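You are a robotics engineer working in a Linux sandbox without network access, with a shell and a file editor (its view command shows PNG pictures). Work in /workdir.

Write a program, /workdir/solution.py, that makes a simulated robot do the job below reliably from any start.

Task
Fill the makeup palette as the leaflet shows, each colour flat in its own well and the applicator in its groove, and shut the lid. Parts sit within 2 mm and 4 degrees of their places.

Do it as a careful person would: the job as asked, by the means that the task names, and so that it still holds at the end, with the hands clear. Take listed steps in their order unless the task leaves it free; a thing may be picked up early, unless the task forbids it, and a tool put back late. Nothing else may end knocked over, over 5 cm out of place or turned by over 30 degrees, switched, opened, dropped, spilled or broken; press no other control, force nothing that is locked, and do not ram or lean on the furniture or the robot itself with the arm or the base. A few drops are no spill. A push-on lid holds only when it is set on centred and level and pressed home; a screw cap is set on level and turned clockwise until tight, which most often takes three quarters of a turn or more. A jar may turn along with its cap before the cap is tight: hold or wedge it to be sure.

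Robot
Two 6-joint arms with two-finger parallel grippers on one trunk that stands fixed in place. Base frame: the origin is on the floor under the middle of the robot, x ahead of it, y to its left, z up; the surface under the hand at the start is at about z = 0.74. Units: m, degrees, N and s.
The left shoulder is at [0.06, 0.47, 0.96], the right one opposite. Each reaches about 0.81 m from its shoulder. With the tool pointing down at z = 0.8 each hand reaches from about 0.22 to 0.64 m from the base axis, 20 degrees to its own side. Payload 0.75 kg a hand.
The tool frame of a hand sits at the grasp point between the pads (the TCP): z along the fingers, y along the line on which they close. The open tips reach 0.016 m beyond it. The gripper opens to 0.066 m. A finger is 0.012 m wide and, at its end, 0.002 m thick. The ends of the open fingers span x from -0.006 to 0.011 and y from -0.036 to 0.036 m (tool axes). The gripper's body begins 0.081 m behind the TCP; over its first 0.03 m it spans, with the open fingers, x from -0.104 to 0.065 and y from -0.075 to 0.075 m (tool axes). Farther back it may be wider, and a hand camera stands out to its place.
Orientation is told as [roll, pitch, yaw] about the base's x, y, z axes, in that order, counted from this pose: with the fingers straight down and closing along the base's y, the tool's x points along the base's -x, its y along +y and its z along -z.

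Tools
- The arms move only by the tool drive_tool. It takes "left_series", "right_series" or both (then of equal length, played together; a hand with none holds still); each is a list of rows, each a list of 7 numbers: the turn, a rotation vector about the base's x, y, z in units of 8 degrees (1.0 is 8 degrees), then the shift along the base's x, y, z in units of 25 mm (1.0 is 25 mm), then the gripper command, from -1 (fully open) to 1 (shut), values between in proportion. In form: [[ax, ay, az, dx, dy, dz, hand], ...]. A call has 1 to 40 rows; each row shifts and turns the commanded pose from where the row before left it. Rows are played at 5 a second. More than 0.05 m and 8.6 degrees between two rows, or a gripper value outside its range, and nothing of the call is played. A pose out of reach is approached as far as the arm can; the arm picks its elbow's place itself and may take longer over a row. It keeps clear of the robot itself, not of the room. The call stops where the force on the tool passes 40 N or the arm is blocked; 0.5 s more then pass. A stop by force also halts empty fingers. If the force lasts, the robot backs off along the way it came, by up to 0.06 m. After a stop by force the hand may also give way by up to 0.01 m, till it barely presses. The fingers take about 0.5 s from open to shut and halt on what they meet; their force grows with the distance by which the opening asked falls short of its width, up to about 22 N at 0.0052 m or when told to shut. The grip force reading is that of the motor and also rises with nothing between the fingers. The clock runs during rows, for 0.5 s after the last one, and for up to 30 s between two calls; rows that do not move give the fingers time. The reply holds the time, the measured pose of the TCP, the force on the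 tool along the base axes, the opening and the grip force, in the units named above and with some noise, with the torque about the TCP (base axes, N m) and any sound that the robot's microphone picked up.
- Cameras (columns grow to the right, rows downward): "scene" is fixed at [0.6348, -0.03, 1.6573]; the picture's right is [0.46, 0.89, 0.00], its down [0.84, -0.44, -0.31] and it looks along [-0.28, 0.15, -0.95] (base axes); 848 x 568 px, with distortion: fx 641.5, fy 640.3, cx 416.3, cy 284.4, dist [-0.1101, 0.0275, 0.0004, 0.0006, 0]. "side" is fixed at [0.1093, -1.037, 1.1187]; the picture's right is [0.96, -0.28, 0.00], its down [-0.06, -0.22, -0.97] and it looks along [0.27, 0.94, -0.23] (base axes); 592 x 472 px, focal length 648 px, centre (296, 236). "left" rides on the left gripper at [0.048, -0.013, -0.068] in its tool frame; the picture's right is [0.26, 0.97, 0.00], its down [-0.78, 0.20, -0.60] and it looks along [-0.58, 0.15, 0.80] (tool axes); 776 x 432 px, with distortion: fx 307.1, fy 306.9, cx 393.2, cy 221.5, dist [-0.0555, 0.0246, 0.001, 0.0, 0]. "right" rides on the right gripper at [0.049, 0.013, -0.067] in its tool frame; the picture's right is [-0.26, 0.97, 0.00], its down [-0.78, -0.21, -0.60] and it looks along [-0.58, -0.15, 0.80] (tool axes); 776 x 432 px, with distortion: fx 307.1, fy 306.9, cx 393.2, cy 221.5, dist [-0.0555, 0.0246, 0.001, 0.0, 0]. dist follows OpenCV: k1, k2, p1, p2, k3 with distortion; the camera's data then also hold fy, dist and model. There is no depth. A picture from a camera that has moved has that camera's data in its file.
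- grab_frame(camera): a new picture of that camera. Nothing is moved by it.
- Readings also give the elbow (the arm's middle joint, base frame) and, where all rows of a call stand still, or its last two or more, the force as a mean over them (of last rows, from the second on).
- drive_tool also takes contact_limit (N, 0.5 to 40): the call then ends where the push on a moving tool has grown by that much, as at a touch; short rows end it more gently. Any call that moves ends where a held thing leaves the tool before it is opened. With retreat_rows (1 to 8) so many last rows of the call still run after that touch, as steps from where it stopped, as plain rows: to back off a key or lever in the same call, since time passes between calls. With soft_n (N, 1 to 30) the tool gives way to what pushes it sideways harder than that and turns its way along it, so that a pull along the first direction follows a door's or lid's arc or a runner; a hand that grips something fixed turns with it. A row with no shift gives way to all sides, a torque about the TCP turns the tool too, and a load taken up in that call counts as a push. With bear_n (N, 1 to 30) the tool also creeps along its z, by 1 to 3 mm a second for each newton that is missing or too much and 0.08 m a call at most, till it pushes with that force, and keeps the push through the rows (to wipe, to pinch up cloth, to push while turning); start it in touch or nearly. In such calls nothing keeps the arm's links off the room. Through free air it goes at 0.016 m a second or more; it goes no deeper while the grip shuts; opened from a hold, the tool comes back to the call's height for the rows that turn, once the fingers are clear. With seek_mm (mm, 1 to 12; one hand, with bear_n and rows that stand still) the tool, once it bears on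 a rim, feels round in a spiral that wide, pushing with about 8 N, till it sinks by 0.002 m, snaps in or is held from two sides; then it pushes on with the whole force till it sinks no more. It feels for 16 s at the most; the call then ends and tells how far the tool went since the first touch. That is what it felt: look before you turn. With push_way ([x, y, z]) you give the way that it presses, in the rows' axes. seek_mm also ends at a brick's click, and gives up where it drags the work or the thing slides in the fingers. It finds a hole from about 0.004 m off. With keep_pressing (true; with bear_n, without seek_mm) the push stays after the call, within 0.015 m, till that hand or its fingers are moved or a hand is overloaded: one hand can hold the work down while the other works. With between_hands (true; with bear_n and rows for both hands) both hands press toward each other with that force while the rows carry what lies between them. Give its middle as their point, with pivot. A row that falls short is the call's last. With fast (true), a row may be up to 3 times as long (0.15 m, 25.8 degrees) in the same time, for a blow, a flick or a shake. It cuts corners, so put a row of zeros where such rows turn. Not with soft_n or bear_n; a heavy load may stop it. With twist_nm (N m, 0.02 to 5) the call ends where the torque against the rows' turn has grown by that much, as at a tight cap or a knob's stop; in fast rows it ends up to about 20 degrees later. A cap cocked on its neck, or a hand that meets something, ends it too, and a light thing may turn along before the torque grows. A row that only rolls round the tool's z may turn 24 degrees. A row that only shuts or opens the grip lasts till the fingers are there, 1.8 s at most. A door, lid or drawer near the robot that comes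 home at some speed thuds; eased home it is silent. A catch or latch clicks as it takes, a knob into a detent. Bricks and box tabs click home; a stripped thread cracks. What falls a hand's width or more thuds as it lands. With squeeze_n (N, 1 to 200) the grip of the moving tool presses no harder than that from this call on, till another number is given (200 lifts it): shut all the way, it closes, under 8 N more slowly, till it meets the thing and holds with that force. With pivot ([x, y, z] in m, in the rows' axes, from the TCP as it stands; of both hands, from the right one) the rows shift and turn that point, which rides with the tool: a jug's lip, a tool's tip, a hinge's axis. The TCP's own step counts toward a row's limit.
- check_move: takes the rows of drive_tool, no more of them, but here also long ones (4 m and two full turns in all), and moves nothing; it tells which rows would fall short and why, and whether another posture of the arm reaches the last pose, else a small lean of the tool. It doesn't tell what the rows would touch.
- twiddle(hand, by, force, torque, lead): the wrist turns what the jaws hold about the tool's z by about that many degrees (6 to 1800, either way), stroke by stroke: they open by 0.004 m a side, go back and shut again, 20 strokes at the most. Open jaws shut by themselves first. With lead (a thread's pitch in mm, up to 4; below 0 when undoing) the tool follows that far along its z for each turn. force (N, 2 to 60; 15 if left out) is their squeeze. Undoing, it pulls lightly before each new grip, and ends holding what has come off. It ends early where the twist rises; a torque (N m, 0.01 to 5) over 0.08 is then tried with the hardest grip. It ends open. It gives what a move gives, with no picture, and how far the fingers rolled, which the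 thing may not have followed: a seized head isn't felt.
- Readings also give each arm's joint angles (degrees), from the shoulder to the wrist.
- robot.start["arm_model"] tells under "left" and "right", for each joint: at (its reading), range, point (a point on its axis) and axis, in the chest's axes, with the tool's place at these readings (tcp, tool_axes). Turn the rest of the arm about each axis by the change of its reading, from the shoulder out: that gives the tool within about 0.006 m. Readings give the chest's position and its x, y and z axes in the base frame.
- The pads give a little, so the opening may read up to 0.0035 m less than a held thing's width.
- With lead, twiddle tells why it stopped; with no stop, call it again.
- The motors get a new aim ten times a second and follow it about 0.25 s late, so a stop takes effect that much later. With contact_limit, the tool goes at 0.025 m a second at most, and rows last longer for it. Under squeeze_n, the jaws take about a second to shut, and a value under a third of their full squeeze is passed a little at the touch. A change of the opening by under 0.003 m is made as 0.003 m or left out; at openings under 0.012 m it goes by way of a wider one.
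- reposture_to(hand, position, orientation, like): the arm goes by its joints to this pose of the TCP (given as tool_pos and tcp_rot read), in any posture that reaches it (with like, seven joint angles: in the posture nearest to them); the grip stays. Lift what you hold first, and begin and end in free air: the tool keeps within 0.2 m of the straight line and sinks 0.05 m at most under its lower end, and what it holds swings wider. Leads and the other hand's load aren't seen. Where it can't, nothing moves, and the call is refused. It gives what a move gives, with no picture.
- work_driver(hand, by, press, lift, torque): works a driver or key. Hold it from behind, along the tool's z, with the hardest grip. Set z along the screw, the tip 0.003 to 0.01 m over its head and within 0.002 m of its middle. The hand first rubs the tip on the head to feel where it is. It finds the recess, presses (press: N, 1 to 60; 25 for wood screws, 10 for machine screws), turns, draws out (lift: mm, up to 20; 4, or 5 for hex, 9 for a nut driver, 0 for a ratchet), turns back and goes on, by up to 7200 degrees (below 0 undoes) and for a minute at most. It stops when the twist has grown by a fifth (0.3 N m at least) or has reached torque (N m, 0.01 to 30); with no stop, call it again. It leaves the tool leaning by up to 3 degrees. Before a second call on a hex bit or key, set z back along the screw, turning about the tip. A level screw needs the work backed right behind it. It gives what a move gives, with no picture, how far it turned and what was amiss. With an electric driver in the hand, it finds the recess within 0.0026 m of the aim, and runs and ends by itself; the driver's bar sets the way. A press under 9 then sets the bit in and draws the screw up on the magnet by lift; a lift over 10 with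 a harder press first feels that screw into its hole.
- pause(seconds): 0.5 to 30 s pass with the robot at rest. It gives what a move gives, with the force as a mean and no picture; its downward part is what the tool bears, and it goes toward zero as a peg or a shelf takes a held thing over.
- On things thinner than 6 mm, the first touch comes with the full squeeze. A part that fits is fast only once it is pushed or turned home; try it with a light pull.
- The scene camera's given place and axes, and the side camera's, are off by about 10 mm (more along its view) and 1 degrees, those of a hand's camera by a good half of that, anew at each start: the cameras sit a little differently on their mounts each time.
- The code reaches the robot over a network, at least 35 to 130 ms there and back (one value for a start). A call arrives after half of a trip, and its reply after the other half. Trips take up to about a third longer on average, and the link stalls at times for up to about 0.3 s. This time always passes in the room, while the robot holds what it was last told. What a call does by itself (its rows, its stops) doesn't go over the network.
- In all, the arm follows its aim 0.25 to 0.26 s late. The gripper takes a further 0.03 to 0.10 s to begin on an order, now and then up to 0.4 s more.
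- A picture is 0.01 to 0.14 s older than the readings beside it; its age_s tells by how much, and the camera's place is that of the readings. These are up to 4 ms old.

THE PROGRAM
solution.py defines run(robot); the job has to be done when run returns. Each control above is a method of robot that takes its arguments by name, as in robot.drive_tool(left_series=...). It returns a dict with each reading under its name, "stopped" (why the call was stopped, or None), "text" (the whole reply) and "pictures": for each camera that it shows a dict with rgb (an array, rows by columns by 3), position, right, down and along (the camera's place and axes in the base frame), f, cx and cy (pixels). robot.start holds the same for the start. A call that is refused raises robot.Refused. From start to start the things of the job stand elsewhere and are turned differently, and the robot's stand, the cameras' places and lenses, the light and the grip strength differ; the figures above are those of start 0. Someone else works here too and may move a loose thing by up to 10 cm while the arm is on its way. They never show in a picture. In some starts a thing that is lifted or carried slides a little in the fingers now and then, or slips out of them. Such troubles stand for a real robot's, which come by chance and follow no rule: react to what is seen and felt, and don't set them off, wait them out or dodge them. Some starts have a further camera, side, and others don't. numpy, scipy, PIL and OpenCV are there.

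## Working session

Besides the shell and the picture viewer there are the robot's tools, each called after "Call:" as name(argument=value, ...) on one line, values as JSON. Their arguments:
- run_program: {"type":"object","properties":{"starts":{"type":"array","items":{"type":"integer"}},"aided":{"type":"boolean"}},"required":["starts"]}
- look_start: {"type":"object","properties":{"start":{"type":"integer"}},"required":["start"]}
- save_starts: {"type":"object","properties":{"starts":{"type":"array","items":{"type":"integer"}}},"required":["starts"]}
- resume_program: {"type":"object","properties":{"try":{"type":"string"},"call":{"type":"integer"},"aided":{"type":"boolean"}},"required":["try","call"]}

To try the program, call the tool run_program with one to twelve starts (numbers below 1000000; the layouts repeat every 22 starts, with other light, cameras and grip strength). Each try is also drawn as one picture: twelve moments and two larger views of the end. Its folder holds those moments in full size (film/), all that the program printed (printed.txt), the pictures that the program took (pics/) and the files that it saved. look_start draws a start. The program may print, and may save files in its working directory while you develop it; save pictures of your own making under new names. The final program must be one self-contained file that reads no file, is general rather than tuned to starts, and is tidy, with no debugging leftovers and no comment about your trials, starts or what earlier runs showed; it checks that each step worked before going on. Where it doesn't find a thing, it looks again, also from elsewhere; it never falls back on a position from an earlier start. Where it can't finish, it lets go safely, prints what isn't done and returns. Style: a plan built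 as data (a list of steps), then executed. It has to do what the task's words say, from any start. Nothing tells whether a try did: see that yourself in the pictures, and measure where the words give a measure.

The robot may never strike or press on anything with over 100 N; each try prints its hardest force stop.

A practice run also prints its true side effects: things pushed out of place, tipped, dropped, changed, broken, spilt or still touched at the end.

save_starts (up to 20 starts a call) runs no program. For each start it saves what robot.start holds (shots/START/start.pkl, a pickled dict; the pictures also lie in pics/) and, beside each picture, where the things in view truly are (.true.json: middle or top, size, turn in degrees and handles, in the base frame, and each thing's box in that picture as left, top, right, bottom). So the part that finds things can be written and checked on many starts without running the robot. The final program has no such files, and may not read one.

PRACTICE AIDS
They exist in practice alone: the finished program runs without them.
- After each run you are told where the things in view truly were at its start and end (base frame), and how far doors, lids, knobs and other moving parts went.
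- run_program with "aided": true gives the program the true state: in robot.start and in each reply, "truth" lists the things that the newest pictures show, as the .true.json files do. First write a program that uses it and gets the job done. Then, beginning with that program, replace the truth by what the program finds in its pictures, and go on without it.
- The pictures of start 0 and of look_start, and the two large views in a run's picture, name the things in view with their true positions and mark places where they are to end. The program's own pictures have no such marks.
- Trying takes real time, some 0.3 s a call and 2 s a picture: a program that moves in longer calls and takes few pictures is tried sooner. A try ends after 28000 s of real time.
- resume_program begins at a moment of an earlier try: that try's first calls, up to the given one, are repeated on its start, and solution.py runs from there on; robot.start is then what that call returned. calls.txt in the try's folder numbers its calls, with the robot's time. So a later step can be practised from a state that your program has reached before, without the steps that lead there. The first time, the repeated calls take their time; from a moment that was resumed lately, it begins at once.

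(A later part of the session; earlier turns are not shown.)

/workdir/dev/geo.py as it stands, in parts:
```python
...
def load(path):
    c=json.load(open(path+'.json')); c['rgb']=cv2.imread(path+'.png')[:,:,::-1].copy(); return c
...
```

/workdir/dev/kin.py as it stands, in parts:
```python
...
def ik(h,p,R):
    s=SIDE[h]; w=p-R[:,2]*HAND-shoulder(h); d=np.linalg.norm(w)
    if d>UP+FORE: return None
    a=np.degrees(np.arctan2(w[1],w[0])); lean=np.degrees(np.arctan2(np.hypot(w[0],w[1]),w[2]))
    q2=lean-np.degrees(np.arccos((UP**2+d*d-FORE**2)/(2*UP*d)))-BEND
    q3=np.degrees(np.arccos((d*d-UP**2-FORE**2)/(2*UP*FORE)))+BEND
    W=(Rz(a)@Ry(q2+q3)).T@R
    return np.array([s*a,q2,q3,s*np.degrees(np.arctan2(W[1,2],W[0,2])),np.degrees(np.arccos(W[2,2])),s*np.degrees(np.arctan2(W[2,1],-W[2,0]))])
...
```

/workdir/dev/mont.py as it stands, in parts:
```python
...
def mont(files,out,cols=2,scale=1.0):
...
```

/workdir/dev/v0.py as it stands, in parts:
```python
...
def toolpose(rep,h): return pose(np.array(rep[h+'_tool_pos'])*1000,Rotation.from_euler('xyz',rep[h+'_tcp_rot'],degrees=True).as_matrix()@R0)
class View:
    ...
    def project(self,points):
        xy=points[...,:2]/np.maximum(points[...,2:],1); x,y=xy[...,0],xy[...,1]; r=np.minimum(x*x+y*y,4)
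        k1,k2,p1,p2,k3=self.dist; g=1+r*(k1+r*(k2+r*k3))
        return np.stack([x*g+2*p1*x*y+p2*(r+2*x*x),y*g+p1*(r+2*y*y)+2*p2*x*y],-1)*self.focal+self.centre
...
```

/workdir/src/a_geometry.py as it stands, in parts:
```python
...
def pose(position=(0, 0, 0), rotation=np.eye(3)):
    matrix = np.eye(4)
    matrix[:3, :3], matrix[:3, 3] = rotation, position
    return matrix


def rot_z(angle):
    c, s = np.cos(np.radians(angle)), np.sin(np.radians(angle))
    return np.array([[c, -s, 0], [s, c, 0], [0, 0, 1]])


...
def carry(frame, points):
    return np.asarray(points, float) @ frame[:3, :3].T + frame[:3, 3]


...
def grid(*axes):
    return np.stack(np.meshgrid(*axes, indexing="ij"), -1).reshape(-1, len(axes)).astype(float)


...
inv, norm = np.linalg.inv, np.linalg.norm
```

View /workdir/tmp/m.png

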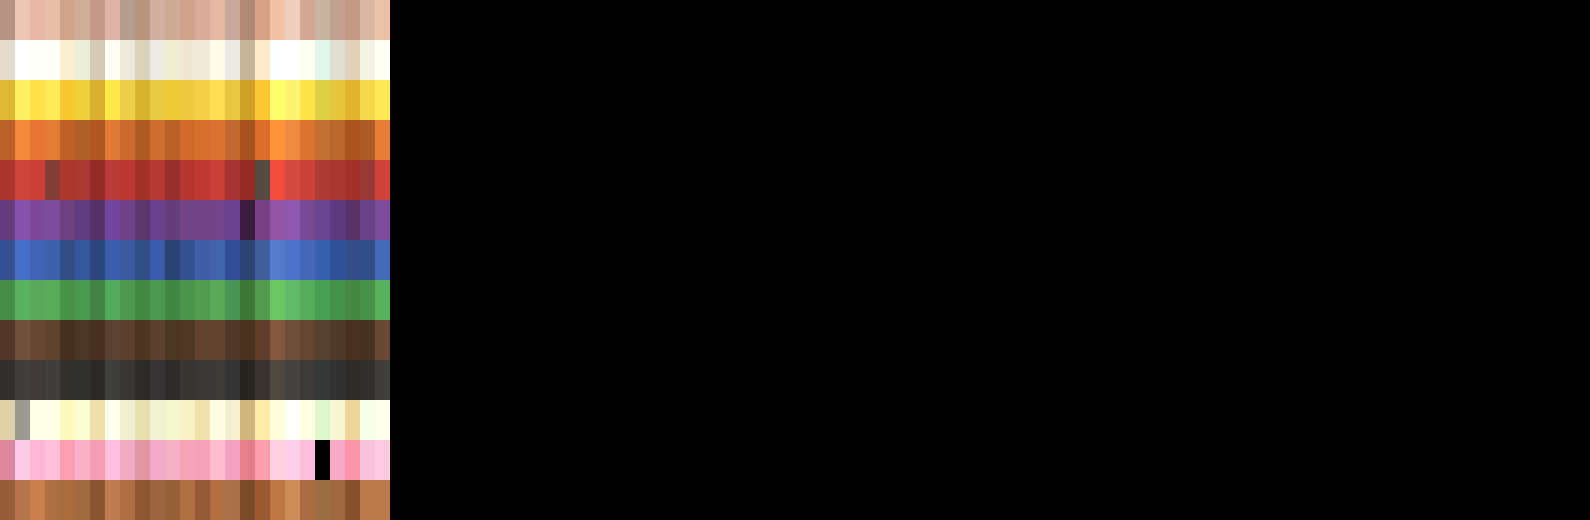

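```bash
cd /workdir; cat > dev/t8.py <<'E'
exec(open('/workdir/dev/v0.py').read())
sys.path.append('dev'); from mont import mont
import glob,os
BOX=[((-32,28),(-75,75),(-100,-81)),((-104,-60),(-21,21),(-125,-81)),((38,65),(-30,6),(-100,-66)),((-32,32),(-32,32),(-200,-100))]
def draw(pic,tool,h,sc=4,half=75):
    v=View(pic); T=inv(v.pose)@tool; c=v.project(carry(T,[-10,0,-80])).astype(int)
    im=np.pad((255*(pic['rgb'][:,:,::-1]/255.)**.6).astype(np.uint8),((200,200),(200,200),(0,0)))[c[1]+200-half:c[1]+200+half,c[0]+200-half:c[0]+200+half]
    im=cv2.resize(im,None,fx=520/half/2,fy=520/half/2,interpolation=cv2.INTER_CUBIC); sc=520/half/2
    for b in BOX:
        P=grid(*b)*[1,1 if h=='left' else -1,1]; uv=((v.project(carry(T,P))-c+half+.5)*sc).astype(int)
        for i in range(8):
            for j in range(i):
                if bin(i^j).count('1')==1: cv2.line(im,tuple(uv[i]),tuple(uv[j]),(0,255,0),1)
    cv2.circle(im,tuple(((v.project(carry(T,[4,0,16]))-c+half+.5)*sc).astype(int)),3,(0,0,255),-1)
    return im
ims=[]
for s in (0,3,7):
    S=pickle.load(open(f'shots/{s}/start.pkl','rb'))
    for cam in ('scene','side'):
        if cam in S['pictures']:
            for h in ('left','right'):
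                if cam=='side' and h=='left': continue
                ims.append(draw(S['pictures'][cam],toolpose(S,h),h,half=130 if cam=='scene' else 110))
mont(ims,'tmp/m.png',3)
E
python3 dev/t8.py
```

```text
(no output)
```

View /workdir/tmp/m.png

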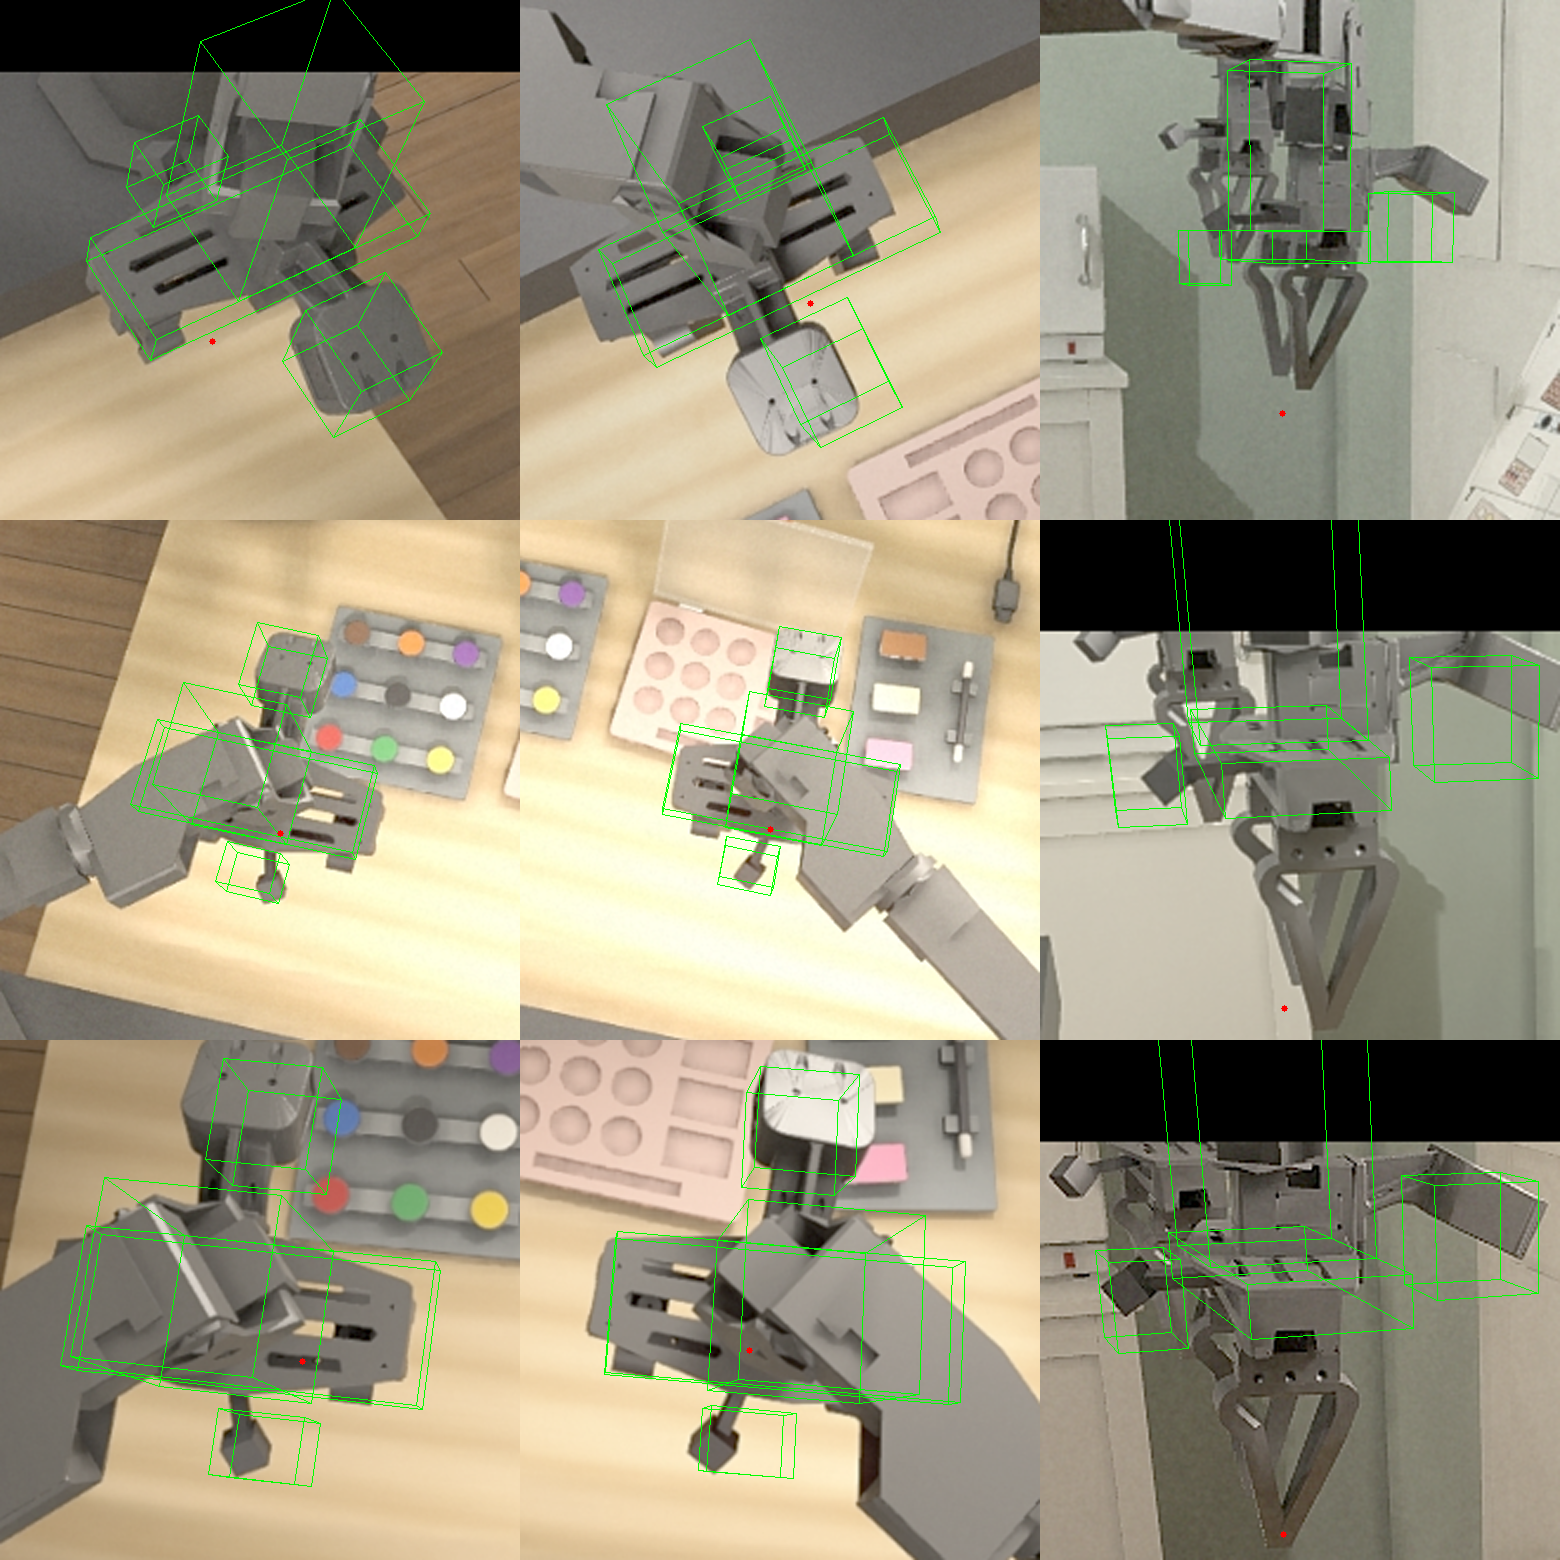

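```bash
cd /workdir; cat > dev/t9.py <<'E'
exec(open('/workdir/dev/v0.py').read())
sys.path.append('dev'); import kin
np.set_printoptions(suppress=True,precision=2,linewidth=180)
for s in (0,12,21):
    L=[e for e in pickle.load(open(f'/workdir/runs/007_start{s}/log.pkl','rb')) if 'left_tool_pos' in e]
    for h in ('left','right'):
        Q=[];C=[]
        for e in L:
            t=toolpose(e,h); Q.append(kin.ik(h,t[:3,3]/1000,t[:3,:3])); C.append(kin.ik(h,*e['cmd'][h]))
        Q=np.array(Q);C=np.array(C); d=np.diff(Q,axis=0); E=(C-Q)[1:]
        print(s,h)
        for nm,sg in (('+',1),('-',-1)):
            print('  ',nm,np.array([np.median(E[d[:,j]*sg>1,j]) for j in range(6)]),np.array([np.std(E[d[:,j]*sg>1,j]) for j in range(6)]))
        if s==0 and h=='left':
            for k in range(14,50): print(Q[k+1].round(0),d[k].round(1),E[k])
E
python3 dev/t9.py; cat dev/e3.py; cut -c1-150 runs/006_start0/printed.txt | head -120
```

```text
0 left
   + [ 0.14  0.7   0.05 -1.29  0.02  0.43] [ 0.14  1.32  5.47  3.09  1.81 20.24]
   - [-0.23 -1.05 -1.56 -0.62 -1.03  1.4 ] [ 2.5   4.3   1.71  1.98  2.73 39.99]
[32. 35. 87.  1. 57.  1.] [-0.   5.5  1.7  0.  -8.1 -0.1] [ 0.36  0.91 -0.73 -0.82  0.14  0.7 ]
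[32. 34. 87.  1. 61.  1.] [ 0.  -1.3 -0.4 -0.1  3.7  0. ] [ 0.33 -0.78 -1.55 -0.75  0.56  0.7 ]
[50. 53. 49.  0. 78. 20.] [ 18.2  19.5 -37.8  -0.4  17.   18.3] [ 0.15  1.4  -3.55 -0.37  1.74  0.43]
[50. 56. 49.  0. 75. 20.] [ 0.   2.9 -0.3 -0.  -2.9 -0. ] [ 0.13  0.58 -1.37 -0.36  0.71  0.43]
[50. 54. 44.  0. 83. 20.] [ 0.  -2.1 -4.  -0.   8.1  0.1] [ 0.12 -0.87 -2.14 -0.34  0.9   0.38]
[ 32.  23. 100.   0.  43.   2.] [-18.1 -31.7  55.7  -0.1 -40.  -18.2] [ 0.49 -0.66 -0.32 -1.15 -0.09  1.4 ]
[ 32.  28. 103.   0.  34.   2.] [ 0.   5.2  2.7  0.1 -9.3 -0. ] [ 0.49  0.82 -0.44 -1.45 -0.04  1.68]
[ 32.  26. 103.   0.  38.   2.] [-0.  -2.1  0.  -0.   3.7 -0.1] [ 0.53 -0.64 -1.48 -1.3   0.75  1.61]
[52. 41. 74. -7. 51. 26.] [ 20.4  15.5 -29.   -7.   13.6  24. ] [ 0.    1.36 -3.37 -0.29  1.84  0.28]
[52. 44. 74. -7. 48. 26.] [ 0.   2.9 -0.1 -0.5 -3.1  0.6] [-0.01  1.24 -2.23 -0.16  1.2   0.28]
[52. 41. 71. -7. 56. 26.] [-0.  -2.9 -2.6  0.5  7.5 -0.6] [-0.01 -0.92 -2.43  0.04  1.54 -0.35]
[ 33.  17. 114.  -2.  20.   5.] [-19.4 -24.4  42.9   4.4 -35.5 -20.9] [-0.07 -0.35 -0.13 -1.88 -0.56  1.7 ]
[ 55.  35.  90. -24.  30.  42.] [ 21.6  18.3 -24.4 -21.2   9.6  37.5] [ 0.18  1.05 -2.29 -0.33  1.13  0.27]
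[ 55.  39.  90. -27.  27.  46.] [ 0.   3.5 -0.2 -3.2 -2.9  3.5] [ 0.18  0.86 -1.61 -0.03  0.56  0.11]
[ 55.  34.  88. -21.  34.  40.] [-0.  -4.8 -1.   5.3  6.6 -6.3] [ 0.18 -0.68 -2.18  0.03  1.3   0.08]
[ 39.  21. 107. -27.  36.  58.] [-15.4 -12.9  18.1  -5.5   2.4  18.7] [-0.07 -0.5  -1.26  0.89  1.35 -0.62]
[ 39.  27. 108. -35.  29.  68.] [-0.   6.   1.9 -7.8 -7.4  9.4] [-0.06  0.81 -1.07  1.57  0.52 -1.59]
[ 39.  24. 108. -31.  32.  64.] [ 0.1 -2.6  0.   3.5  3.3 -4. ] [-0.11 -0.47 -1.86  2.    1.2  -2.24]
[ 58.  42.  74. -27.  53.  72.] [ 18.9  18.  -34.2   3.7  21.2   8.2] [-0.12  1.07 -2.68  1.24  1.01 -0.44]
[ 58.  46.  74. -29.  50.  74.] [-0.   3.3 -0.3 -1.1 -3.   2.3] [-0.11  0.68 -1.58  1.06  0.7  -0.65]
[ 58.  42.  72. -26.  57.  70.] [-0.  -3.5 -2.   2.4  6.6 -3.9] [-0.11 -1.23 -1.79  1.12  0.97 -0.89]
[ 24.  22. 104.  29.  41. -66.] [ -34.   -19.8   31.9   55.3  -15.4 -136.4] [ 0.31 -0.94 -0.09 -1.25 -1.03  1.36]
[ 24.  28. 106.  36.  33. -75.] [-0.1  5.4  2.4  6.7 -7.9 -8.6] [ 0.43  0.81 -0.44 -1.44 -1.12  1.85]
[ 24.  26. 106.  33.  37. -71.] [-0.1 -1.9 -0.1 -3.   3.4  3.5] [ 0.51 -1.03 -1.12 -2.   -0.7   2.64]
[ 46.  37.  84.  18.  38. -36.] [ 22.4  11.6 -22.6 -15.1   1.3  35.1] [ 0.37  0.34 -1.19 -1.8  -0.32  1.99]
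[ 46.  40.  84.  19.  35. -38.] [ 0.   2.8 -0.   1.3 -3.4 -1.6] [ 0.36  0.72 -0.48 -1.62 -0.58  1.71]
[ 46.  36.  82.  16.  42. -34.] [ 0.  -4.1 -1.2 -2.8  7.1  3.4] [ 0.33 -1.09 -1.33 -1.65  0.01  1.84]
[ 43.  12. 100.  -0.  69.  43.] [ -2.9 -24.4  17.3 -16.3  27.2  77.1] [-0.42 -0.56  0.18  0.09  0.03  0.04]
[ 43.  11. 100.  -1.  71. 163.] [ -0.   -0.1  -0.2  -0.9   2.2 120. ] [-0.38 -0.46  0.43  0.96 -2.2  -0.  ]
[ 39.  16. 100.  -3.  57.   3.] [  -4.7    4.5    0.8   -1.8  -14.4 -160. ] [  -4.26    6.35   -1.33   -4.31  -12.17 -159.13]
[  35.   23.   98.   -7.   48. -156.] [  -3.9    6.8   -2.2   -4.3   -9.  -158.9] [-0.39 -0.43  0.88  0.02 -3.22 -0.24]
[  35.   29.  100.   -8.   39. -155.] [-0.2  6.2  2.1 -1.1 -9.2  1.3] [-0.22 -0.04  1.32 -0.41 -3.1   0.43]
[  35.   27.  100.   -8.   43. -155.] [ 0.  -2.  -0.2  0.4  4.3 -0.3] [-0.27 -1.5   0.51  0.   -2.94 -0.3 ]
[  54.   45.   67.  -10.   60. -137.] [ 18.9  17.8 -33.3  -2.6  17.   17.8] [ 0.11 -0.7   0.79 -0.84 -2.85  0.98]
[  54.   47.   67.  -11.   56. -136.] [-0.   2.7  0.  -0.5 -3.5  0.8] [ 0.15 -0.74  1.84 -0.88 -3.    1.04]
[  54.   45.   64.  -10.   64. -137.] [ 0.  -2.7 -3.   0.6  7.8 -1. ] [ 0.13 -3.05  1.97 -0.46 -3.11  0.24]
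0 right
   + [ 0.01  0.97  0.1  -0.18 -0.2   0.88] [ 0.45  1.31  1.08  4.03  2.03 10.86]
   - [-0.38 -0.42 -1.2  -0.8  -0.64 -0.05] [ 2.53  0.89  1.86  3.68  3.16 30.65]
12 left
   + [ 0.31  0.64  0.14 -1.37  0.19  1.72] [ 0.22  1.07  4.12  3.37  1.81 19.71]
   - [-0.3  -0.89 -1.26 -1.36 -0.62  0.66] [ 2.95  3.8   1.3   1.78  2.99 38.49]
12 right
   + [ 0.19  0.9   0.39 -0.11 -0.39  0.66] [ 0.36  1.78  1.76  3.93  1.79 12.34]
   - [-0.2  -0.93 -0.64 -0.93 -1.13  0.01] [ 2.71  1.17  1.85  3.58  2.73 32.35]
21 left
   + [ 0.13  0.25  0.29 -0.96 -0.9   1.36] [ 0.18  1.76  5.9   3.    1.81 18.93]
   - [-0.35 -1.42 -0.78 -1.17 -0.64  0.41] [ 2.74  4.74  2.24  1.5   2.61 38.76]
21 right
   + [ 0.09  1.07  0.52  0.05 -0.07  0.7 ] [0.35 0.83 1.28 3.33 1.54 8.53]
   - [-0.32 -0.58 -1.01 -0.9  -0.68  0.17] [ 2.35  0.59  1.06  3.48  3.54 30.63]
def run(robot):
    h=H(robot)
    try:
        h.go('right',[0.3,-0.3,1.0],[0,0,0],tag='park')
        a='left'
        h.go(a,[0.43,0.2,0.85],[0,-20,-20],tag='start')
        def show(tag,rep):
            h.rec(tag,rep); qc=ik(a,*h.cmd[a]); q=six(rep[a+'_joint angles'])
            tau=jac(a,q).T@np.r_[rep[a+'_ft_force'],rep[a+'_moment']]
            print(tag,rep['time_s'],((np.array(rep[a+'_tool_pos'])-h.cmd[a][0])*1e3).round(1),(q-qc).round(1),tau.round(2))
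        for i in range(10): show('pause',robot.pause(seconds=0.5))
        for i in range(3): show('pause5',robot.pause(seconds=5))
        for i in range(10): show('zero',robot.drive_tool(left_series=[[0]*6+[-1]]))
        for i in range(4): show('other',robot.drive_tool(right_series=[[0]*6+[-1]]))
        for k in range(3):
            p,R=h.cmd[a]
            show('up',robot.drive_tool(left_series=h.rows(a,p+[0,0,0.03],R,n=3)))
            for i in range(3): show('pause',robot.pause(seconds=0.5))
            show('down',robot.drive_tool(left_series=h.rows(a,p,R,n=10)))
            for i in range(3): show('pause',robot.pause(seconds=0.5))
        for i in range(20):
            p,R=h.cmd[a]
            show('step',robot.drive_tool(left_series=h.rows(a,p+[0,0,-0.001],R,n=1)))
        for i in range(5):
            p,R=h.cmd[a]
            show('stepcl',robot.drive_tool(left_series=h.rows(a,p+[0,0,-0.002],R,n=2),contact_limit=10))
        p,R=h.cmd[a]
        for k in range(3):
            rep=robot.reposture_to(hand=a,position=list(p),orientation=[0,-20,-20]); show('repo',rep)
            print(rep['text'][-300:])
            for i in range(3): show('pause',robot.pause(seconds=0.5))
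            show('zero',robot.drive_tool(left_series=[[0]*6+[-1]]))
        print(robot.check_move(left_series=[[0,0,0,20,0,0,-1]]))
    finally:
        h.save()
park right t 2.2 cmd [ 0.3 -0.3  1. ] err [-1.1  1.7  7.8] [ 0.2 -0.1  0. ] F [5.3, 6.2, 2.3] w 0.0659 0.2 None [] [35.6, -11.4, 0.0, 112.6, 0.1, 78.6
start left t 4.3 cmd [0.43 0.2  0.85] err [-0.3  3.1  3.9] [-0.7  0.1  0.5] F [2.8, -0.8, 4.4] w 0.0659 0.0 None [] [38.4, 18.7, 0.0, 109.0, -10.6, 33
pause 5.4 [-0.7  2.7  2.4] [-0.4 -0.6  0.5  0.9 -0.2 -0.8] [-0.57 -1.4  -1.15 -0.14 -0.18  0.02]
pause 6.4 [-0.6  2.7  1.9] [-0.4 -0.6  0.6  0.7 -0.5 -0.7] [-0.51 -2.29 -2.39 -0.17 -0.68  0.05]
pause 7.5 [-0.6  2.8  1.6] [-0.4 -0.6  0.7  0.7 -0.5 -0.7] [-0.27 -1.36 -1.37 -0.07 -0.44  0.04]
pause 8.5 [-0.7  2.9  1.5] [-0.4 -0.6  0.7  0.7 -0.5 -0.7] [-0.11 -1.14 -1.13 -0.02 -0.36  0.05]
pause 9.6 [-0.9  2.9  1.3] [-0.4 -0.6  0.7  0.7 -0.6 -0.7] [-0.33 -1.22 -1.16 -0.1  -0.31  0.03]
pause 10.6 [-1.   3.   1.1] [-0.4 -0.6  0.8  0.6 -0.6 -0.7] [-0.3  -1.38 -1.34 -0.07 -0.41  0.06]
pause 11.7 [-1.2  3.3  1. ] [-0.4 -0.6  0.8  0.6 -0.6 -0.7] [-0.84 -0.95 -1.01 -0.12 -0.29  0.09]
pause 12.7 [-1.3  3.3  0.9] [-0.4 -0.6  0.8  0.6 -0.6 -0.7] [-0.08 -0.63 -0.57 -0.01 -0.16  0.03]
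pause 13.7 [-1.4  3.4  0.7] [-0.4 -0.6  0.8  0.6 -0.6 -0.7] [ 0.14 -0.48 -0.56  0.08 -0.2   0.06]
pause 14.8 [-1.5  3.4  0.6] [-0.4 -0.6  0.8  0.6 -0.6 -0.7] [ 0.08 -0.93 -0.84  0.01 -0.25  0.02]
pause5 20.3 [-2.1  3.3  0.2] [-0.4 -0.5  0.9  0.6 -0.6 -0.7] [-0.06 -0.41 -0.05  0.06  0.08  0.07]
pause5 25.9 [-2.4  3.3 -0.2] [-0.3 -0.5  0.9  0.6 -0.6 -0.7] [-0.06 -0.89 -0.01  0.05  0.2   0.04]
pause5 31.4 [-2.4  3.1 -0.6] [-0.3 -0.5  0.9  0.6 -0.6 -0.7] [ 0.36 -0.5  -0.12  0.11  0.    0.02]
zero 32.2 [-2.4  3.1 -0.6] [-0.3 -0.5  0.9  0.6 -0.6 -0.7] [ 0.07 -0.24  0.17  0.08  0.14  0.03]
zero 32.9 [-2.4  3.1 -0.7] [-0.3 -0.5  0.9  0.6 -0.6 -0.7] [-0.4  -0.52 -0.04 -0.05  0.13  0.04]
zero 33.7 [-2.5  3.1 -0.7] [-0.3 -0.5  0.9  0.6 -0.6 -0.7] [ 0.26 -0.33  0.21  0.08  0.18 -0.  ]
zero 34.4 [-2.5  3.1 -0.7] [-0.3 -0.4  0.9  0.6 -0.6 -0.7] [-0.14 -0.62 -0.03 -0.01  0.14  0.01]
zero 35.2 [-2.5  3.1 -0.7] [-0.3 -0.4  0.9  0.6 -0.6 -0.7] [-0.13 -0.69 -0.21 -0.01  0.05  0.02]
zero 35.9 [-2.5  3.1 -0.8] [-0.3 -0.4  0.9  0.6 -0.6 -0.7] [-0.26 -0.28  0.13 -0.01  0.17  0.04]
zero 36.7 [-2.5  3.1 -0.8] [-0.3 -0.4  0.9  0.6 -0.6 -0.7] [-0.13 -0.2   0.51  0.04  0.36  0.04]
zero 37.4 [-2.6  3.1 -0.8] [-0.3 -0.4  0.9  0.6 -0.6 -0.7] [-0.48 -0.24  0.32 -0.1   0.3   0.  ]
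zero 38.2 [-2.6  3.  -0.9] [-0.3 -0.4  0.9  0.6 -0.6 -0.7] [-0.11 -0.44  0.16  0.05  0.19  0.05]
zero 38.9 [-2.6  3.  -0.9] [-0.3 -0.4  0.9  0.6 -0.6 -0.7] [-0.11 -0.69 -0.48 -0.07 -0.13 -0.01]
other 39.7 [-2.6  3.  -0.9] [-0.3 -0.4  0.9  0.6 -0.6 -0.7] [-0.5  -0.64 -0.07 -0.05  0.14  0.05]
other 40.5 [-2.6  3.  -0.9] [-0.3 -0.4  0.9  0.6 -0.6 -0.7] [-0.48  0.19  0.69 -0.02  0.36  0.04]
other 41.2 [-2.6  3.  -1. ] [-0.3 -0.4  0.9  0.6 -0.6 -0.7] [-0.25 -0.6  -0.19 -0.05  0.06  0.02]
other 42.0 [-2.7  3.  -1. ] [-0.3 -0.4  0.9  0.6 -0.6 -0.7] [-0.32 -0.43 -0.03 -0.02  0.09  0.05]
up 43.1 [ -5.1   5.1 -11.1] [-0.3  0.7  1.3  0.5 -0.6 -0.4] [0.33 2.85 2.11 0.2  0.36 0.03]
pause 44.2 [ -5.1   5.1 -10.8] [-0.3  0.6  1.2  0.5 -0.5 -0.4] [-0.12  2.82  2.14  0.15  0.43  0.07]
pause 45.2 [ -4.9   4.8 -10.4] [-0.3  0.6  1.2  0.5 -0.5 -0.4] [0.21 2.68 1.95 0.19 0.33 0.04]
pause 46.3 [ -4.7   4.6 -10.1] [-0.2  0.6  1.2  0.5 -0.5 -0.4] [0.25 2.45 1.77 0.17 0.28 0.04]
down 48.8 [-1.2  1.2  3.8] [-0.2 -0.8  0.6  0.7 -0.4 -1. ] [-0.43 -2.02 -1.73 -0.18 -0.34  0.  ]
pause 49.9 [-1.3  1.3  3.6] [-0.2 -0.8  0.6  0.7 -0.4 -1. ] [-1.   -1.89 -1.71 -0.28 -0.35  0.01]
pause 50.9 [-1.5  1.4  3.3] [-0.2 -0.8  0.6  0.7 -0.4 -1. ] [-0.38 -1.93 -1.47 -0.19 -0.24 -0.03]
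pause 52.0 [-1.4  1.7  3.1] [-0.2 -0.8  0.7  0.7 -0.4 -1. ] [-0.37 -1.75 -1.53 -0.18 -0.35 -0.05]
up 53.1 [ -5.5   5.1 -11.9] [-0.2  0.7  1.4  0.5 -0.7 -0.5] [0.11 3.01 2.13 0.19 0.34 0.06]
pause 54.1 [ -5.5   5.1 -11.4] [-0.2  0.7  1.3  0.5 -0.6 -0.5] [0.09 2.67 1.9  0.16 0.28 0.07]
pause 55.2 [ -5.3   5.  -10.9] [-0.2  0.7  1.3  0.5 -0.6 -0.5] [-0.24  2.87  2.05  0.04  0.34  0.02]
pause 56.2 [ -5.1   4.8 -10.5] [-0.2  0.6  1.2  0.5 -0.6 -0.5] [ 0.41  2.35  0.97  0.19 -0.18  0.03]
down 58.8 [-0.7  0.8  4.3] [-0.2 -0.8  0.5  0.8 -0.3 -1.1] [-0.37 -1.69 -1.61 -0.17 -0.36 -0.03]
pause 59.9 [-1.   1.1  3.4] [-0.2 -0.7  0.5  0.7 -0.3 -1. ] [-0.06 -1.44 -1.33 -0.13 -0.29 -0.05]
pause 60.9 [-1.2  1.2  3.2] [-0.2 -0.7  0.6  0.7 -0.3 -1. ] [-0.11 -1.53 -1.24 -0.08 -0.26 -0.02]
pause 61.9 [-1.3  1.2  3. ] [-0.2 -0.7  0.6  0.7 -0.3 -1. ] [-0.66 -2.16 -1.57 -0.27 -0.24 -0.03]
up 63.1 [ -6.2   5.4 -12.2] [-0.2  0.6  1.5  0.5 -0.8 -0.6] [0.75 2.68 1.78 0.32 0.21 0.05]
pause 64.1 [ -6.    5.  -11.2] [-0.2  0.6  1.4  0.5 -0.7 -0.6] [0.15 2.64 2.22 0.22 0.47 0.08]
pause 65.2 [ -5.8   4.9 -10.9] [-0.2  0.6  1.4  0.5 -0.7 -0.6] [0.32 2.35 1.88 0.21 0.36 0.05]
pause 66.2 [ -5.5   4.8 -10.6] [-0.2  0.5  1.4  0.5 -0.7 -0.6] [-0.05  2.45  1.72  0.09  0.28  0.03]
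down 68.8 [-0.7  0.7  3.8] [-0.2 -0.8  0.5  0.8 -0.4 -1.2] [-0.02 -2.02 -1.88 -0.09 -0.49 -0.02]
pause 69.8 [-0.9  0.8  3.5] [-0.2 -0.7  0.5  0.7 -0.4 -1.2] [-0.09 -1.67 -1.52 -0.09 -0.33 -0.01]
pause 70.8 [-1.   0.9  3.3] [-0.2 -0.7  0.5  0.7 -0.4 -1.1] [-0.1  -1.33 -1.02 -0.07 -0.12 -0.02]
pause 71.9 [-1.   0.8  3.2] [-0.2 -0.7  0.6  0.7 -0.4 -1.1] [ 0.16 -1.69 -1.72 -0.08 -0.46 -0.05]
step 72.6 [-0.9  0.7  3.9] [-0.2 -0.8  0.6  0.7 -0.5 -1.2] [-0.31 -2.2  -2.01 -0.2  -0.49 -0.04]
step 73.4 [-0.8  1.1  3.3] [-0.2 -0.7  0.6  0.7 -0.5 -1.2] [-0.59 -1.89 -1.77 -0.24 -0.4  -0.03]
step 74.1 [-0.7  1.3  3.5] [-0.2 -0.8  0.6  0.6 -0.5 -1. ] [-0.22 -1.87 -1.67 -0.16 -0.37 -0.02]
step 74.9 [-0.9  0.9  3.4] [-0.2 -0.7  0.5  0.7 -0.4 -1. ] [-0.25 -2.14 -1.95 -0.16 -0.47 -0.03]
step 75.7 [-0.6  0.8  3.6] [-0.2 -0.7  0.5  0.6 -0.4 -1. ] [-0.23 -2.29 -2.01 -0.18 -0.48 -0.02]
step 76.4 [-0.5  0.7  2.8] [-0.2 -0.6  0.4  0.6 -0.5 -1. ] [-0.35 -2.26 -2.03 -0.17 -0.49 -0.  ]
step 77.2 [-0.5  0.7  3.4] [-0.2 -0.6  0.5  0.7 -0.4 -1. ] [-0.39 -1.99 -1.55 -0.17 -0.27 -0.03]
step 77.9 [-1.1  1.1  3.3] [-0.2 -0.8  0.7  0.7 -0.6 -1. ] [-0.05 -1.74 -1.89 -0.1  -0.55 -0.  ]
step 78.7 [-0.8  1.   2.9] [-0.2 -0.7  0.6  0.6 -0.6 -0.9] [-0.64 -1.66 -1.4  -0.22 -0.25 -0.03]
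step 79.4 [-1.   1.1  3.1] [-0.2 -0.7  0.6  0.6 -0.4 -1. ] [-0.67 -2.05 -1.74 -0.25 -0.34 -0.04]
step 80.2 [-0.9  0.9  3.7] [-0.2 -0.8  0.5  0.7 -0.4 -1. ] [-0.36 -2.22 -1.82 -0.16 -0.38 -0.02]
step 80.9 [-0.8  0.9  3.5] [-0.2 -0.7  0.5  0.6 -0.4 -1. ] [-0.3  -1.99 -1.66 -0.14 -0.34 -0.02]
step 81.7 [-0.4  0.7  3. ] [-0.2 -0.7  0.5  0.6 -0.6 -1. ] [-0.36 -1.72 -1.53 -0.15 -0.31 -0.02]
step 82.4 [-1.1  1.1  3.4] [-0.2 -0.8  0.6  0.6 -0.5 -0.9] [-0.14 -2.34 -2.3  -0.17 -0.67 -0.05]
step 83.2 [-1.   1.   3.9] [-0.2 -0.8  0.6  0.7 -0.4 -1. ] [-0.11 -2.07 -2.   -0.14 -0.52 -0.03]
step 83.9 [-1.4  1.2  3.4] [-0.2 -0.8  0.7  0.7 -0.5 -0.9] [-0.28 -1.71 -1.72 -0.19 -0.42 -0.06]
step 84.7 [-1.2  1.3  3.9] [-0.2 -0.9  0.8  0.6 -0.5 -0.9] [ 0.2  -2.33 -2.19 -0.06 -0.61 -0.  ]
step 85.4 [-1.4  1.   3.5] [-0.2 -0.9  0.7  0.7 -0.6 -1. ] [ 0.3  -1.87 -1.35  0.03 -0.25  0.02]
step 86.2 [-1.8  1.4  2.6] [-0.2 -0.7  0.7  0.7 -0.4 -1.1] [ 0.39 -1.22 -0.31  0.09  0.17  0.01]
step 86.9 [-1.5  1.1  3.6] [-0.2 -0.8  0.7  0.8 -0.5 -1.1] [-0.37 -1.88 -1.35 -0.1  -0.21  0.02]
stepcl 87.9 [-1.5  1.3  3.6] [-0.2 -0.8  0.7  0.6 -0.5 -0.9] [-0.5  -2.   -1.91 -0.17 -0.48  0.01]
stepcl 88.8 [-1.3  1.2  4. ] [-0.2 -0.8  0.6  0.7 -0.4 -1. ] [-0.27 -1.76 -1.68 -0.16 -0.41 -0.05]
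stepcl 89.8 [-1.4  1.3  2.8] [-0.2 -0.7  0.7  0.7 -0.3 -0.9] [-0.26 -1.09 -0.51 -0.12  0.09 -0.04]
stepcl 90.7 [-1.   0.8  2.9] [-0.2 -0.6  0.6  0.7 -0.5 -1. ] [ 0.04 -1.78 -1.23 -0.09 -0.19 -0.03]
stepcl 91.7 [-0.6  0.8  3.6] [-0.2 -0.7  0.6  0.6 -0.6 -1. ] [ 0.06 -2.07 -1.84 -0.07 -0.47  0.  ]
repo 92.5 [-3.7  5.3 -6.4] [-0.2  0.4  0.6 -0.3  0.1  0.2] [-0.79  0.13  2.35 -0.09  1.24 -0.06]
 [1.4, 0.6, 0.3]
right_moment: [-0.02, -0.02, -0.02]
right_width: 0.0659
right_grip_force: 0.1
right_joint angles: [35.3, -12.1, 0.0, 113.2, 0.3, 78.5, 35.3]
right_elbow: [0.056, -0.4731, 1.2659]
chest position: [-0.0001, -0.0001, 0.96]
chest axes: [[1.0, 0.0, 0.0], [0.0, 1.0, 0.0], [0.0, 0.0, 1.0]]
pause 93.5 [-3.7  5.3 -6.4] [-0.2  0.4  0.6 -0.3  0.1  0.2] [-0.57 -0.54  1.56 -0.06  0.93 -0.04]
pause 94.5 [-3.6  5.2 -6.4] [-0.2  0.4  0.6 -0.3  0.1  0.2] [-0.45 -0.23  1.99  0.01  1.07 -0.  ]
pause 95.6 [-3.6  5.1 -6.4] [-0.2  0.4  0.6 -0.3  0.1  0.2] [-0.91  0.19  2.17 -0.11  1.13 -0.04]
zero 96.3 [-3.5  5.  -6.4] [-0.2  0.4  0.5 -0.3  0.1  0.2] [-0.67 -0.21  1.63 -0.09  0.94 -0.05]
repo 97.1 [-3.5  4.9 -6.4] [-0.2  0.4  0.5 -0.3  0.1  0.2] [-0.74 -0.26  1.37 -0.13  0.79 -0.05]
: [0.5, 0.0, 0.2]
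right_moment: [-0.02, 0.02, -0.03]
right_width: 0.0659
right_grip_force: 0.1
right_joint angles: [35.3, -12.1, 0.0, 113.2, 0.3, 78.5, 35.3]
right_elbow: [0.056, -0.4731, 1.2659]
chest position: [-0.0001, -0.0001, 0.96]
chest axes: [[1.0, 0.0, 0.0], [0.0, 1.0, 0.0], [0.0, 0.0, 1.0]]
pause 98.1 [-3.4  4.8 -6.4] [-0.1  0.5  0.5 -0.3  0.1  0.2] [-0.34 -0.2   1.39 -0.02  0.77 -0.03]
pause 99.2 [-3.3  4.6 -6.4] [-0.1  0.5  0.5 -0.3  0.1  0.2] [-0.3  -0.27  1.28  0.    0.73 -0.02]
pause 100.2 [-3.3  4.5 -6.4] [-0.1  0.5  0.5 -0.3  0.1  0.2] [-0.45 -0.16  1.27 -0.05  0.73 -0.03]
zero 101.0 [-3.3  4.5 -6.4] [-0.1  0.5  0.5 -0.3  0.1  0.2] [-0.46  0.05  1.54 -0.06  0.79 -0.06]
repo 101.7 [-3.3  4.4 -6.4] [-0.1  0.5  0.5 -0.3  0.1  0.2] [-0.49 -0.6   0.7  -0.09  0.52 -0.03]
 [0.0, -0.2, 0.5]
right_moment: [-0.02, 0.02, -0.02]
right_width: 0.0659
right_grip_force: 0.0
right_joint angles: [35.3, -12.1, 0.0, 113.2, 0.3, 78.5, 35.3]
right_elbow: [0.056, -0.4731, 1.2659]
chest position: [-0.0001, -0.0001, 0.96]
chest axes: [[1.0, 0.0, 0.0], [0.0, 1.0, 0.0], [0.0, 0.0, 1.0]]
pause 102.8 [-3.2  4.3 -6.4] [-0.1  0.5  0.4 -0.3  0.1  0.2] [-0.71 -0.09  1.14 -0.11  0.64 -0.03]
pause 103.8 [-3.2  4.3 -6.4] [-0.1  0.5  0.4 -0.3  0.1  0.3] [-0.28 -0.32  1.09 -0.03  0.62 -0.04]
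pause 104.9 [-3.2  4.2 -6.5] [-0.1  0.5  0.4 -0.3  0.1  0.3] [-0.38 -0.5   0.84 -0.06  0.54 -0.04]
zero 105.6 [-3.2  4.2 -6.5] [-0.1  0.5  0.4 -0.3  0.1  0.3] [-0.19 -0.16  0.95 -0.02  0.55 -0.02]
{'stopped': None, 'text': 'left hand would fall short: row 1 (row 1: joint 2 at its end (1 is at the shoulder); short by 0.258 m and 0.0 degrees; no c
```

```bash
cd /workdir; cat > src/b_things.py <<'E'


# ---------------------------------------------------------------- the things of the job
# The palette's frame lies in the middle of its top face: x to the right, y toward the hinge.
# A part's frame lies in the middle of its top face, x along its longer side.

TABLE = 740.0
PALETTE_HALF, PALETTE_HEIGHT, PALETTE_COLOUR = (94.7, 70.9), 14.0, (204, 172, 159)
HINGE_Y, LID_LENGTH, LID_OPEN = 72.0, 146.0, 113.0
PART_HEIGHT, WELL_DEPTH, WELL_PLAY = 8.0, 5.0, 0.65
RAIL_LEVEL = TABLE + 24

ROUND, OBLONG, STICK = (13.0, 13.0), (22.0, 13.0), (50.0, 4.0)

# The leaflet, in its order: name, half sizes, middle of the well, colour in white light.
LEAFLET = [
    ("white", ROUND, (-68, 44), (255, 255, 250)),
    ("yellow", ROUND, (-32, 44), (250, 212, 62)),
    ("orange", ROUND, (4, 44), (199, 107, 47)),
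    ("red", ROUND, (-68, 8), (168, 58, 53)),
    ("purple", ROUND, (-32, 8), (107, 66, 140)),
    ("blue", ROUND, (4, 8), (55, 91, 164)),
    ("green", ROUND, (-68, -28), (73, 153, 83)),
    ("brown", ROUND, (-32, -28), (86, 61, 45)),
    ("black", ROUND, (4, -28), (54, 52, 54)),
    ("highlighter", OBLONG, (58, 44), (255, 245, 205)),
    ("blusher", OBLONG, (58, 8), (255, 168, 203)),
    ("bronzer", OBLONG, (58, -28), (165, 108, 67)),
    ("applicator", STICK, (0, -56.5), (50, 50, 52)),
]


class Part:
    def __init__(self, name, half, well, colour):
        self.name, self.half, self.colour = name, half, np.array(colour, float)
        self.well = pose((*well, 0))
        self.seat = pose((*well, PART_HEIGHT - WELL_DEPTH))
        self.pose = None        # where it was last seen, in the base frame
        self.seated = None      # its pose in the palette's frame, once it lies in its well

    def outline(self, grow=0.0, spacing=2.5):
        return outline(np.add(self.half, grow), self.half == ROUND, spacing)

    def hull(self, grow=0.0):
        rim = self.outline(grow)[0]
        return np.vstack([rim + (0, 0, grow), rim - (0, 0, PART_HEIGHT + grow)])


def outline(half, is_round=False, spacing=2.5, corner=2.0):
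    """Points round a circle or a rectangle, and their outward normals."""
    if is_round:
        angles = np.linspace(0, 2 * np.pi, int(2 * np.pi * half[0] / spacing), endpoint=False)
        normals = np.c_[np.cos(angles), np.sin(angles), 0 * angles]
        return normals * half[0], normals
    points, normals = [], []
    for quarter in range(4):
        out, along = rot_z(90 * quarter).T[:2]
        span = half[1 - quarter % 2] - corner
        steps = np.linspace(-span, span, int(2 * span / spacing) + 2)
        points.append(out * half[quarter % 2] + np.outer(steps, along))
        normals.append(np.tile(out, (len(steps), 1)))
    return np.vstack(points), np.vstack(normals)
E
python3 - <<'E'
import pickle,glob,numpy as np,cv2,sys
sys.path.append('dev'); from mont import mont
for s in range(22):
    S=pickle.load(open(f'shots/{s}/start.pkl','rb')); p=S['pictures']['scene']
    print(s,np.round(p['position'],2),np.round(p['along'],2),round(p['f']),p['rgb'].shape,S['left_tool_pos'],S['right_tool_pos'],S['pictures']['left']['rgb'].shape,round(S['pictures']['left']['f']))
print({k:v for k,v in S['pictures']['left'].items() if k!='rgb'})
L=pickle.load(open('runs/007_start0/log.pkl','rb'))
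e=[e for e in L if e.get('pictures')][20]; print(e.keys(),{k:v for k,v in list(e['pictures'].values())[0].items() if k!='rgb'},e['text'][:300])
im=cv2.imread('runs/007_start0/pics/117_right.png')[40:260,200:400]
ims=[cv2.resize(cv2.imread(f)[:300,150:600],None,fx=1.7,fy=1.7,interpolation=cv2.INTER_CUBIC) for f in ['runs/007_start21/pics/117_right.png','runs/007_start21/pics/156_right.png','runs/007_start12/pics/116_right.png','runs/007_start12/pics/163_right.png','runs/007_start0/pics/155_right.png','runs/007_start21/pics/167_right.png']]
mont(ims,'tmp/m.png',2)
E
```

```text
0 [ 0.63 -0.03  1.66] [-0.28  0.15 -0.95] 642 (568, 848, 3) [0.3694, 0.2606, 1.0634] [0.3454, -0.0691, 0.9997] (432, 776, 3) 307
1 [ 0.06 -0.26  2.01] [ 0.38  0.21 -0.9 ] 698 (568, 848, 3) [0.3358, 0.111, 1.0207] [0.3623, -0.2075, 1.0388] (432, 776, 3) 307
2 [0.39 0.39 1.71] [ 0.02 -0.28 -0.96] 668 (568, 848, 3) [0.311, 0.169, 1.0644] [0.3395, -0.092, 0.9728] (432, 776, 3) 307
3 [ 0.13 -0.07  2.03] [ 0.31  0.06 -0.95] 698 (568, 848, 3) [0.311, 0.1693, 1.0464] [0.3339, -0.1134, 1.0155] (432, 776, 3) 307
4 [ 0.4  -0.17  1.76] [ 0.01  0.16 -0.99] 570 (568, 848, 3) [0.3284, 0.1312, 0.9896] [0.3207, -0.1477, 1.0134] (432, 776, 3) 307
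5 [ 0.22 -0.18  1.7 ] [ 0.31  0.28 -0.91] 642 (568, 848, 3) [0.3205, 0.1488, 1.0129] [0.3801, -0.1712, 0.991] (432, 776, 3) 307
6 [ 0.34 -0.14  1.73] [ 0.14  0.18 -0.97] 567 (568, 848, 3) [0.3347, 0.1104, 0.975] [0.3195, -0.1499, 1.0191] (432, 776, 3) 307
7 [ 0.27 -0.04  1.71] [ 0.22  0.02 -0.97] 698 (568, 848, 3) [0.33, 0.1279, 1.0335] [0.3235, -0.1423, 1.0122] (432, 776, 3) 307
8 [0.53 0.12 1.77] [-0.09  0.06 -0.99] 596 (568, 848, 3) [0.3735, 0.2747, 0.9726] [0.3431, -0.0793, 1.007] (432, 776, 3) 307
9 [ 0.4  -0.14  1.76] [ 0.06  0.24 -0.97] 553 (568, 848, 3) [0.3511, 0.2281, 1.0791] [0.3267, -0.132, 1.0273] (432, 776, 3) 307
10 [0.57 0.01 1.72] [-0.14  0.08 -0.99] 698 (568, 848, 3) [0.3253, 0.1398, 1.0243] [0.3324, -0.1187, 1.0171] (432, 776, 3) 307
11 [ 0.21 -0.04  1.72] [ 0.33  0.16 -0.93] 690 (568, 848, 3) [0.3592, 0.2141, 0.9817] [0.2817, -0.0633, 1.0459] (432, 776, 3) 307
12 [ 0.3  -0.01  1.71] [ 0.14  0.16 -0.98] 664 (568, 848, 3) [0.4379, 0.3398, 1.0227] [0.2861, -0.0236, 0.9488] (432, 776, 3) 307
13 [ 0.68 -0.12  1.69] [-0.2   0.2  -0.96] 591 (568, 848, 3) [0.3196, 0.1523, 1.0497] [0.3877, -0.1525, 0.9499] (432, 776, 3) 307
14 [ 0.27 -0.17  1.68] [ 0.26  0.32 -0.91] 587 (568, 848, 3) [0.3615, 0.2097, 1.0265] [0.3483, -0.0512, 1.0337] (432, 776, 3) 307
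15 [ 0.25 -0.06  1.73] [ 0.31  0.23 -0.92] 643 (568, 848, 3) [0.3094, 0.171, 1.0554] [0.2774, -0.0801, 1.0793] (432, 776, 3) 307
16 [ 0.2  -0.24  1.69] [ 0.28  0.28 -0.92] 613 (568, 848, 3) [0.3151, 0.1623, 1.0575] [0.3077, -0.1743, 1.0566] (432, 776, 3) 307
17 [ 0.19 -0.1   1.72] [ 0.29  0.08 -0.95] 646 (568, 848, 3) [0.262, 0.1251, 1.0802] [0.3215, -0.1452, 1.0382] (432, 776, 3) 307
18 [0.55 0.02 1.7 ] [-0.14 -0.11 -0.98] 577 (568, 848, 3) [0.3388, 0.0992, 0.99] [0.3511, -0.2268, 1.052] (432, 776, 3) 307
19 [ 0.52 -0.04  1.76] [-0.03  0.18 -0.98] 590 (568, 848, 3) [0.384, 0.2965, 0.9727] [0.3505, -0.0265, 1.0296] (432, 776, 3) 307
20 [ 0.3  -0.15  1.67] [ 0.2   0.13 -0.97] 617 (568, 848, 3) [0.3275, 0.134, 1.0154] [0.32, -0.1494, 1.0054] (432, 776, 3) 307
21 [0.62 0.08 1.72] [-0.24 -0.06 -0.97] 620 (568, 848, 3) [0.3636, 0.205, 0.99] [0.2724, -0.0955, 1.0706] (432, 776, 3) 307
{'position': array([0.3171, 0.1919, 1.0583]), 'right': array([-0.2512,  0.9679,  0.0153]), 'down': array([0.7861, 0.1947, 0.5866]), 'along': array([ 0.5647,  0.1593, -0.8097]), 'f': 307.1, 'cx': 393.2, 'cy': 221.5, 'fy': 306.9, 'dist': array([-0.0555,  0.0246,  0.001 ,  0.    ,  0.    ]), 'model': 'radial', 'age_s': 0.072}
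dict_keys(['stopped', 'text', 'taken', 'truth', 'pictures', 'tag', 'cmd']) {'position': array([0.4247, 0.2863, 0.85  ]), 'right': array([ 0.8351,  0.5366, -0.1213]), 'down': array([ 0.3481, -0.3447,  0.8718]), 'along': array([ 0.4259, -0.7702, -0.4747]), 'f': 307.1, 'cx': 393.2, 'cy': 221.5, 'fy': 306.9, 'dist': array([-0.0555,  0.0246,  0.001 ,  0.    ,  0.    ]), 'model': 'radial', 'age_s': 0.035} taken
```

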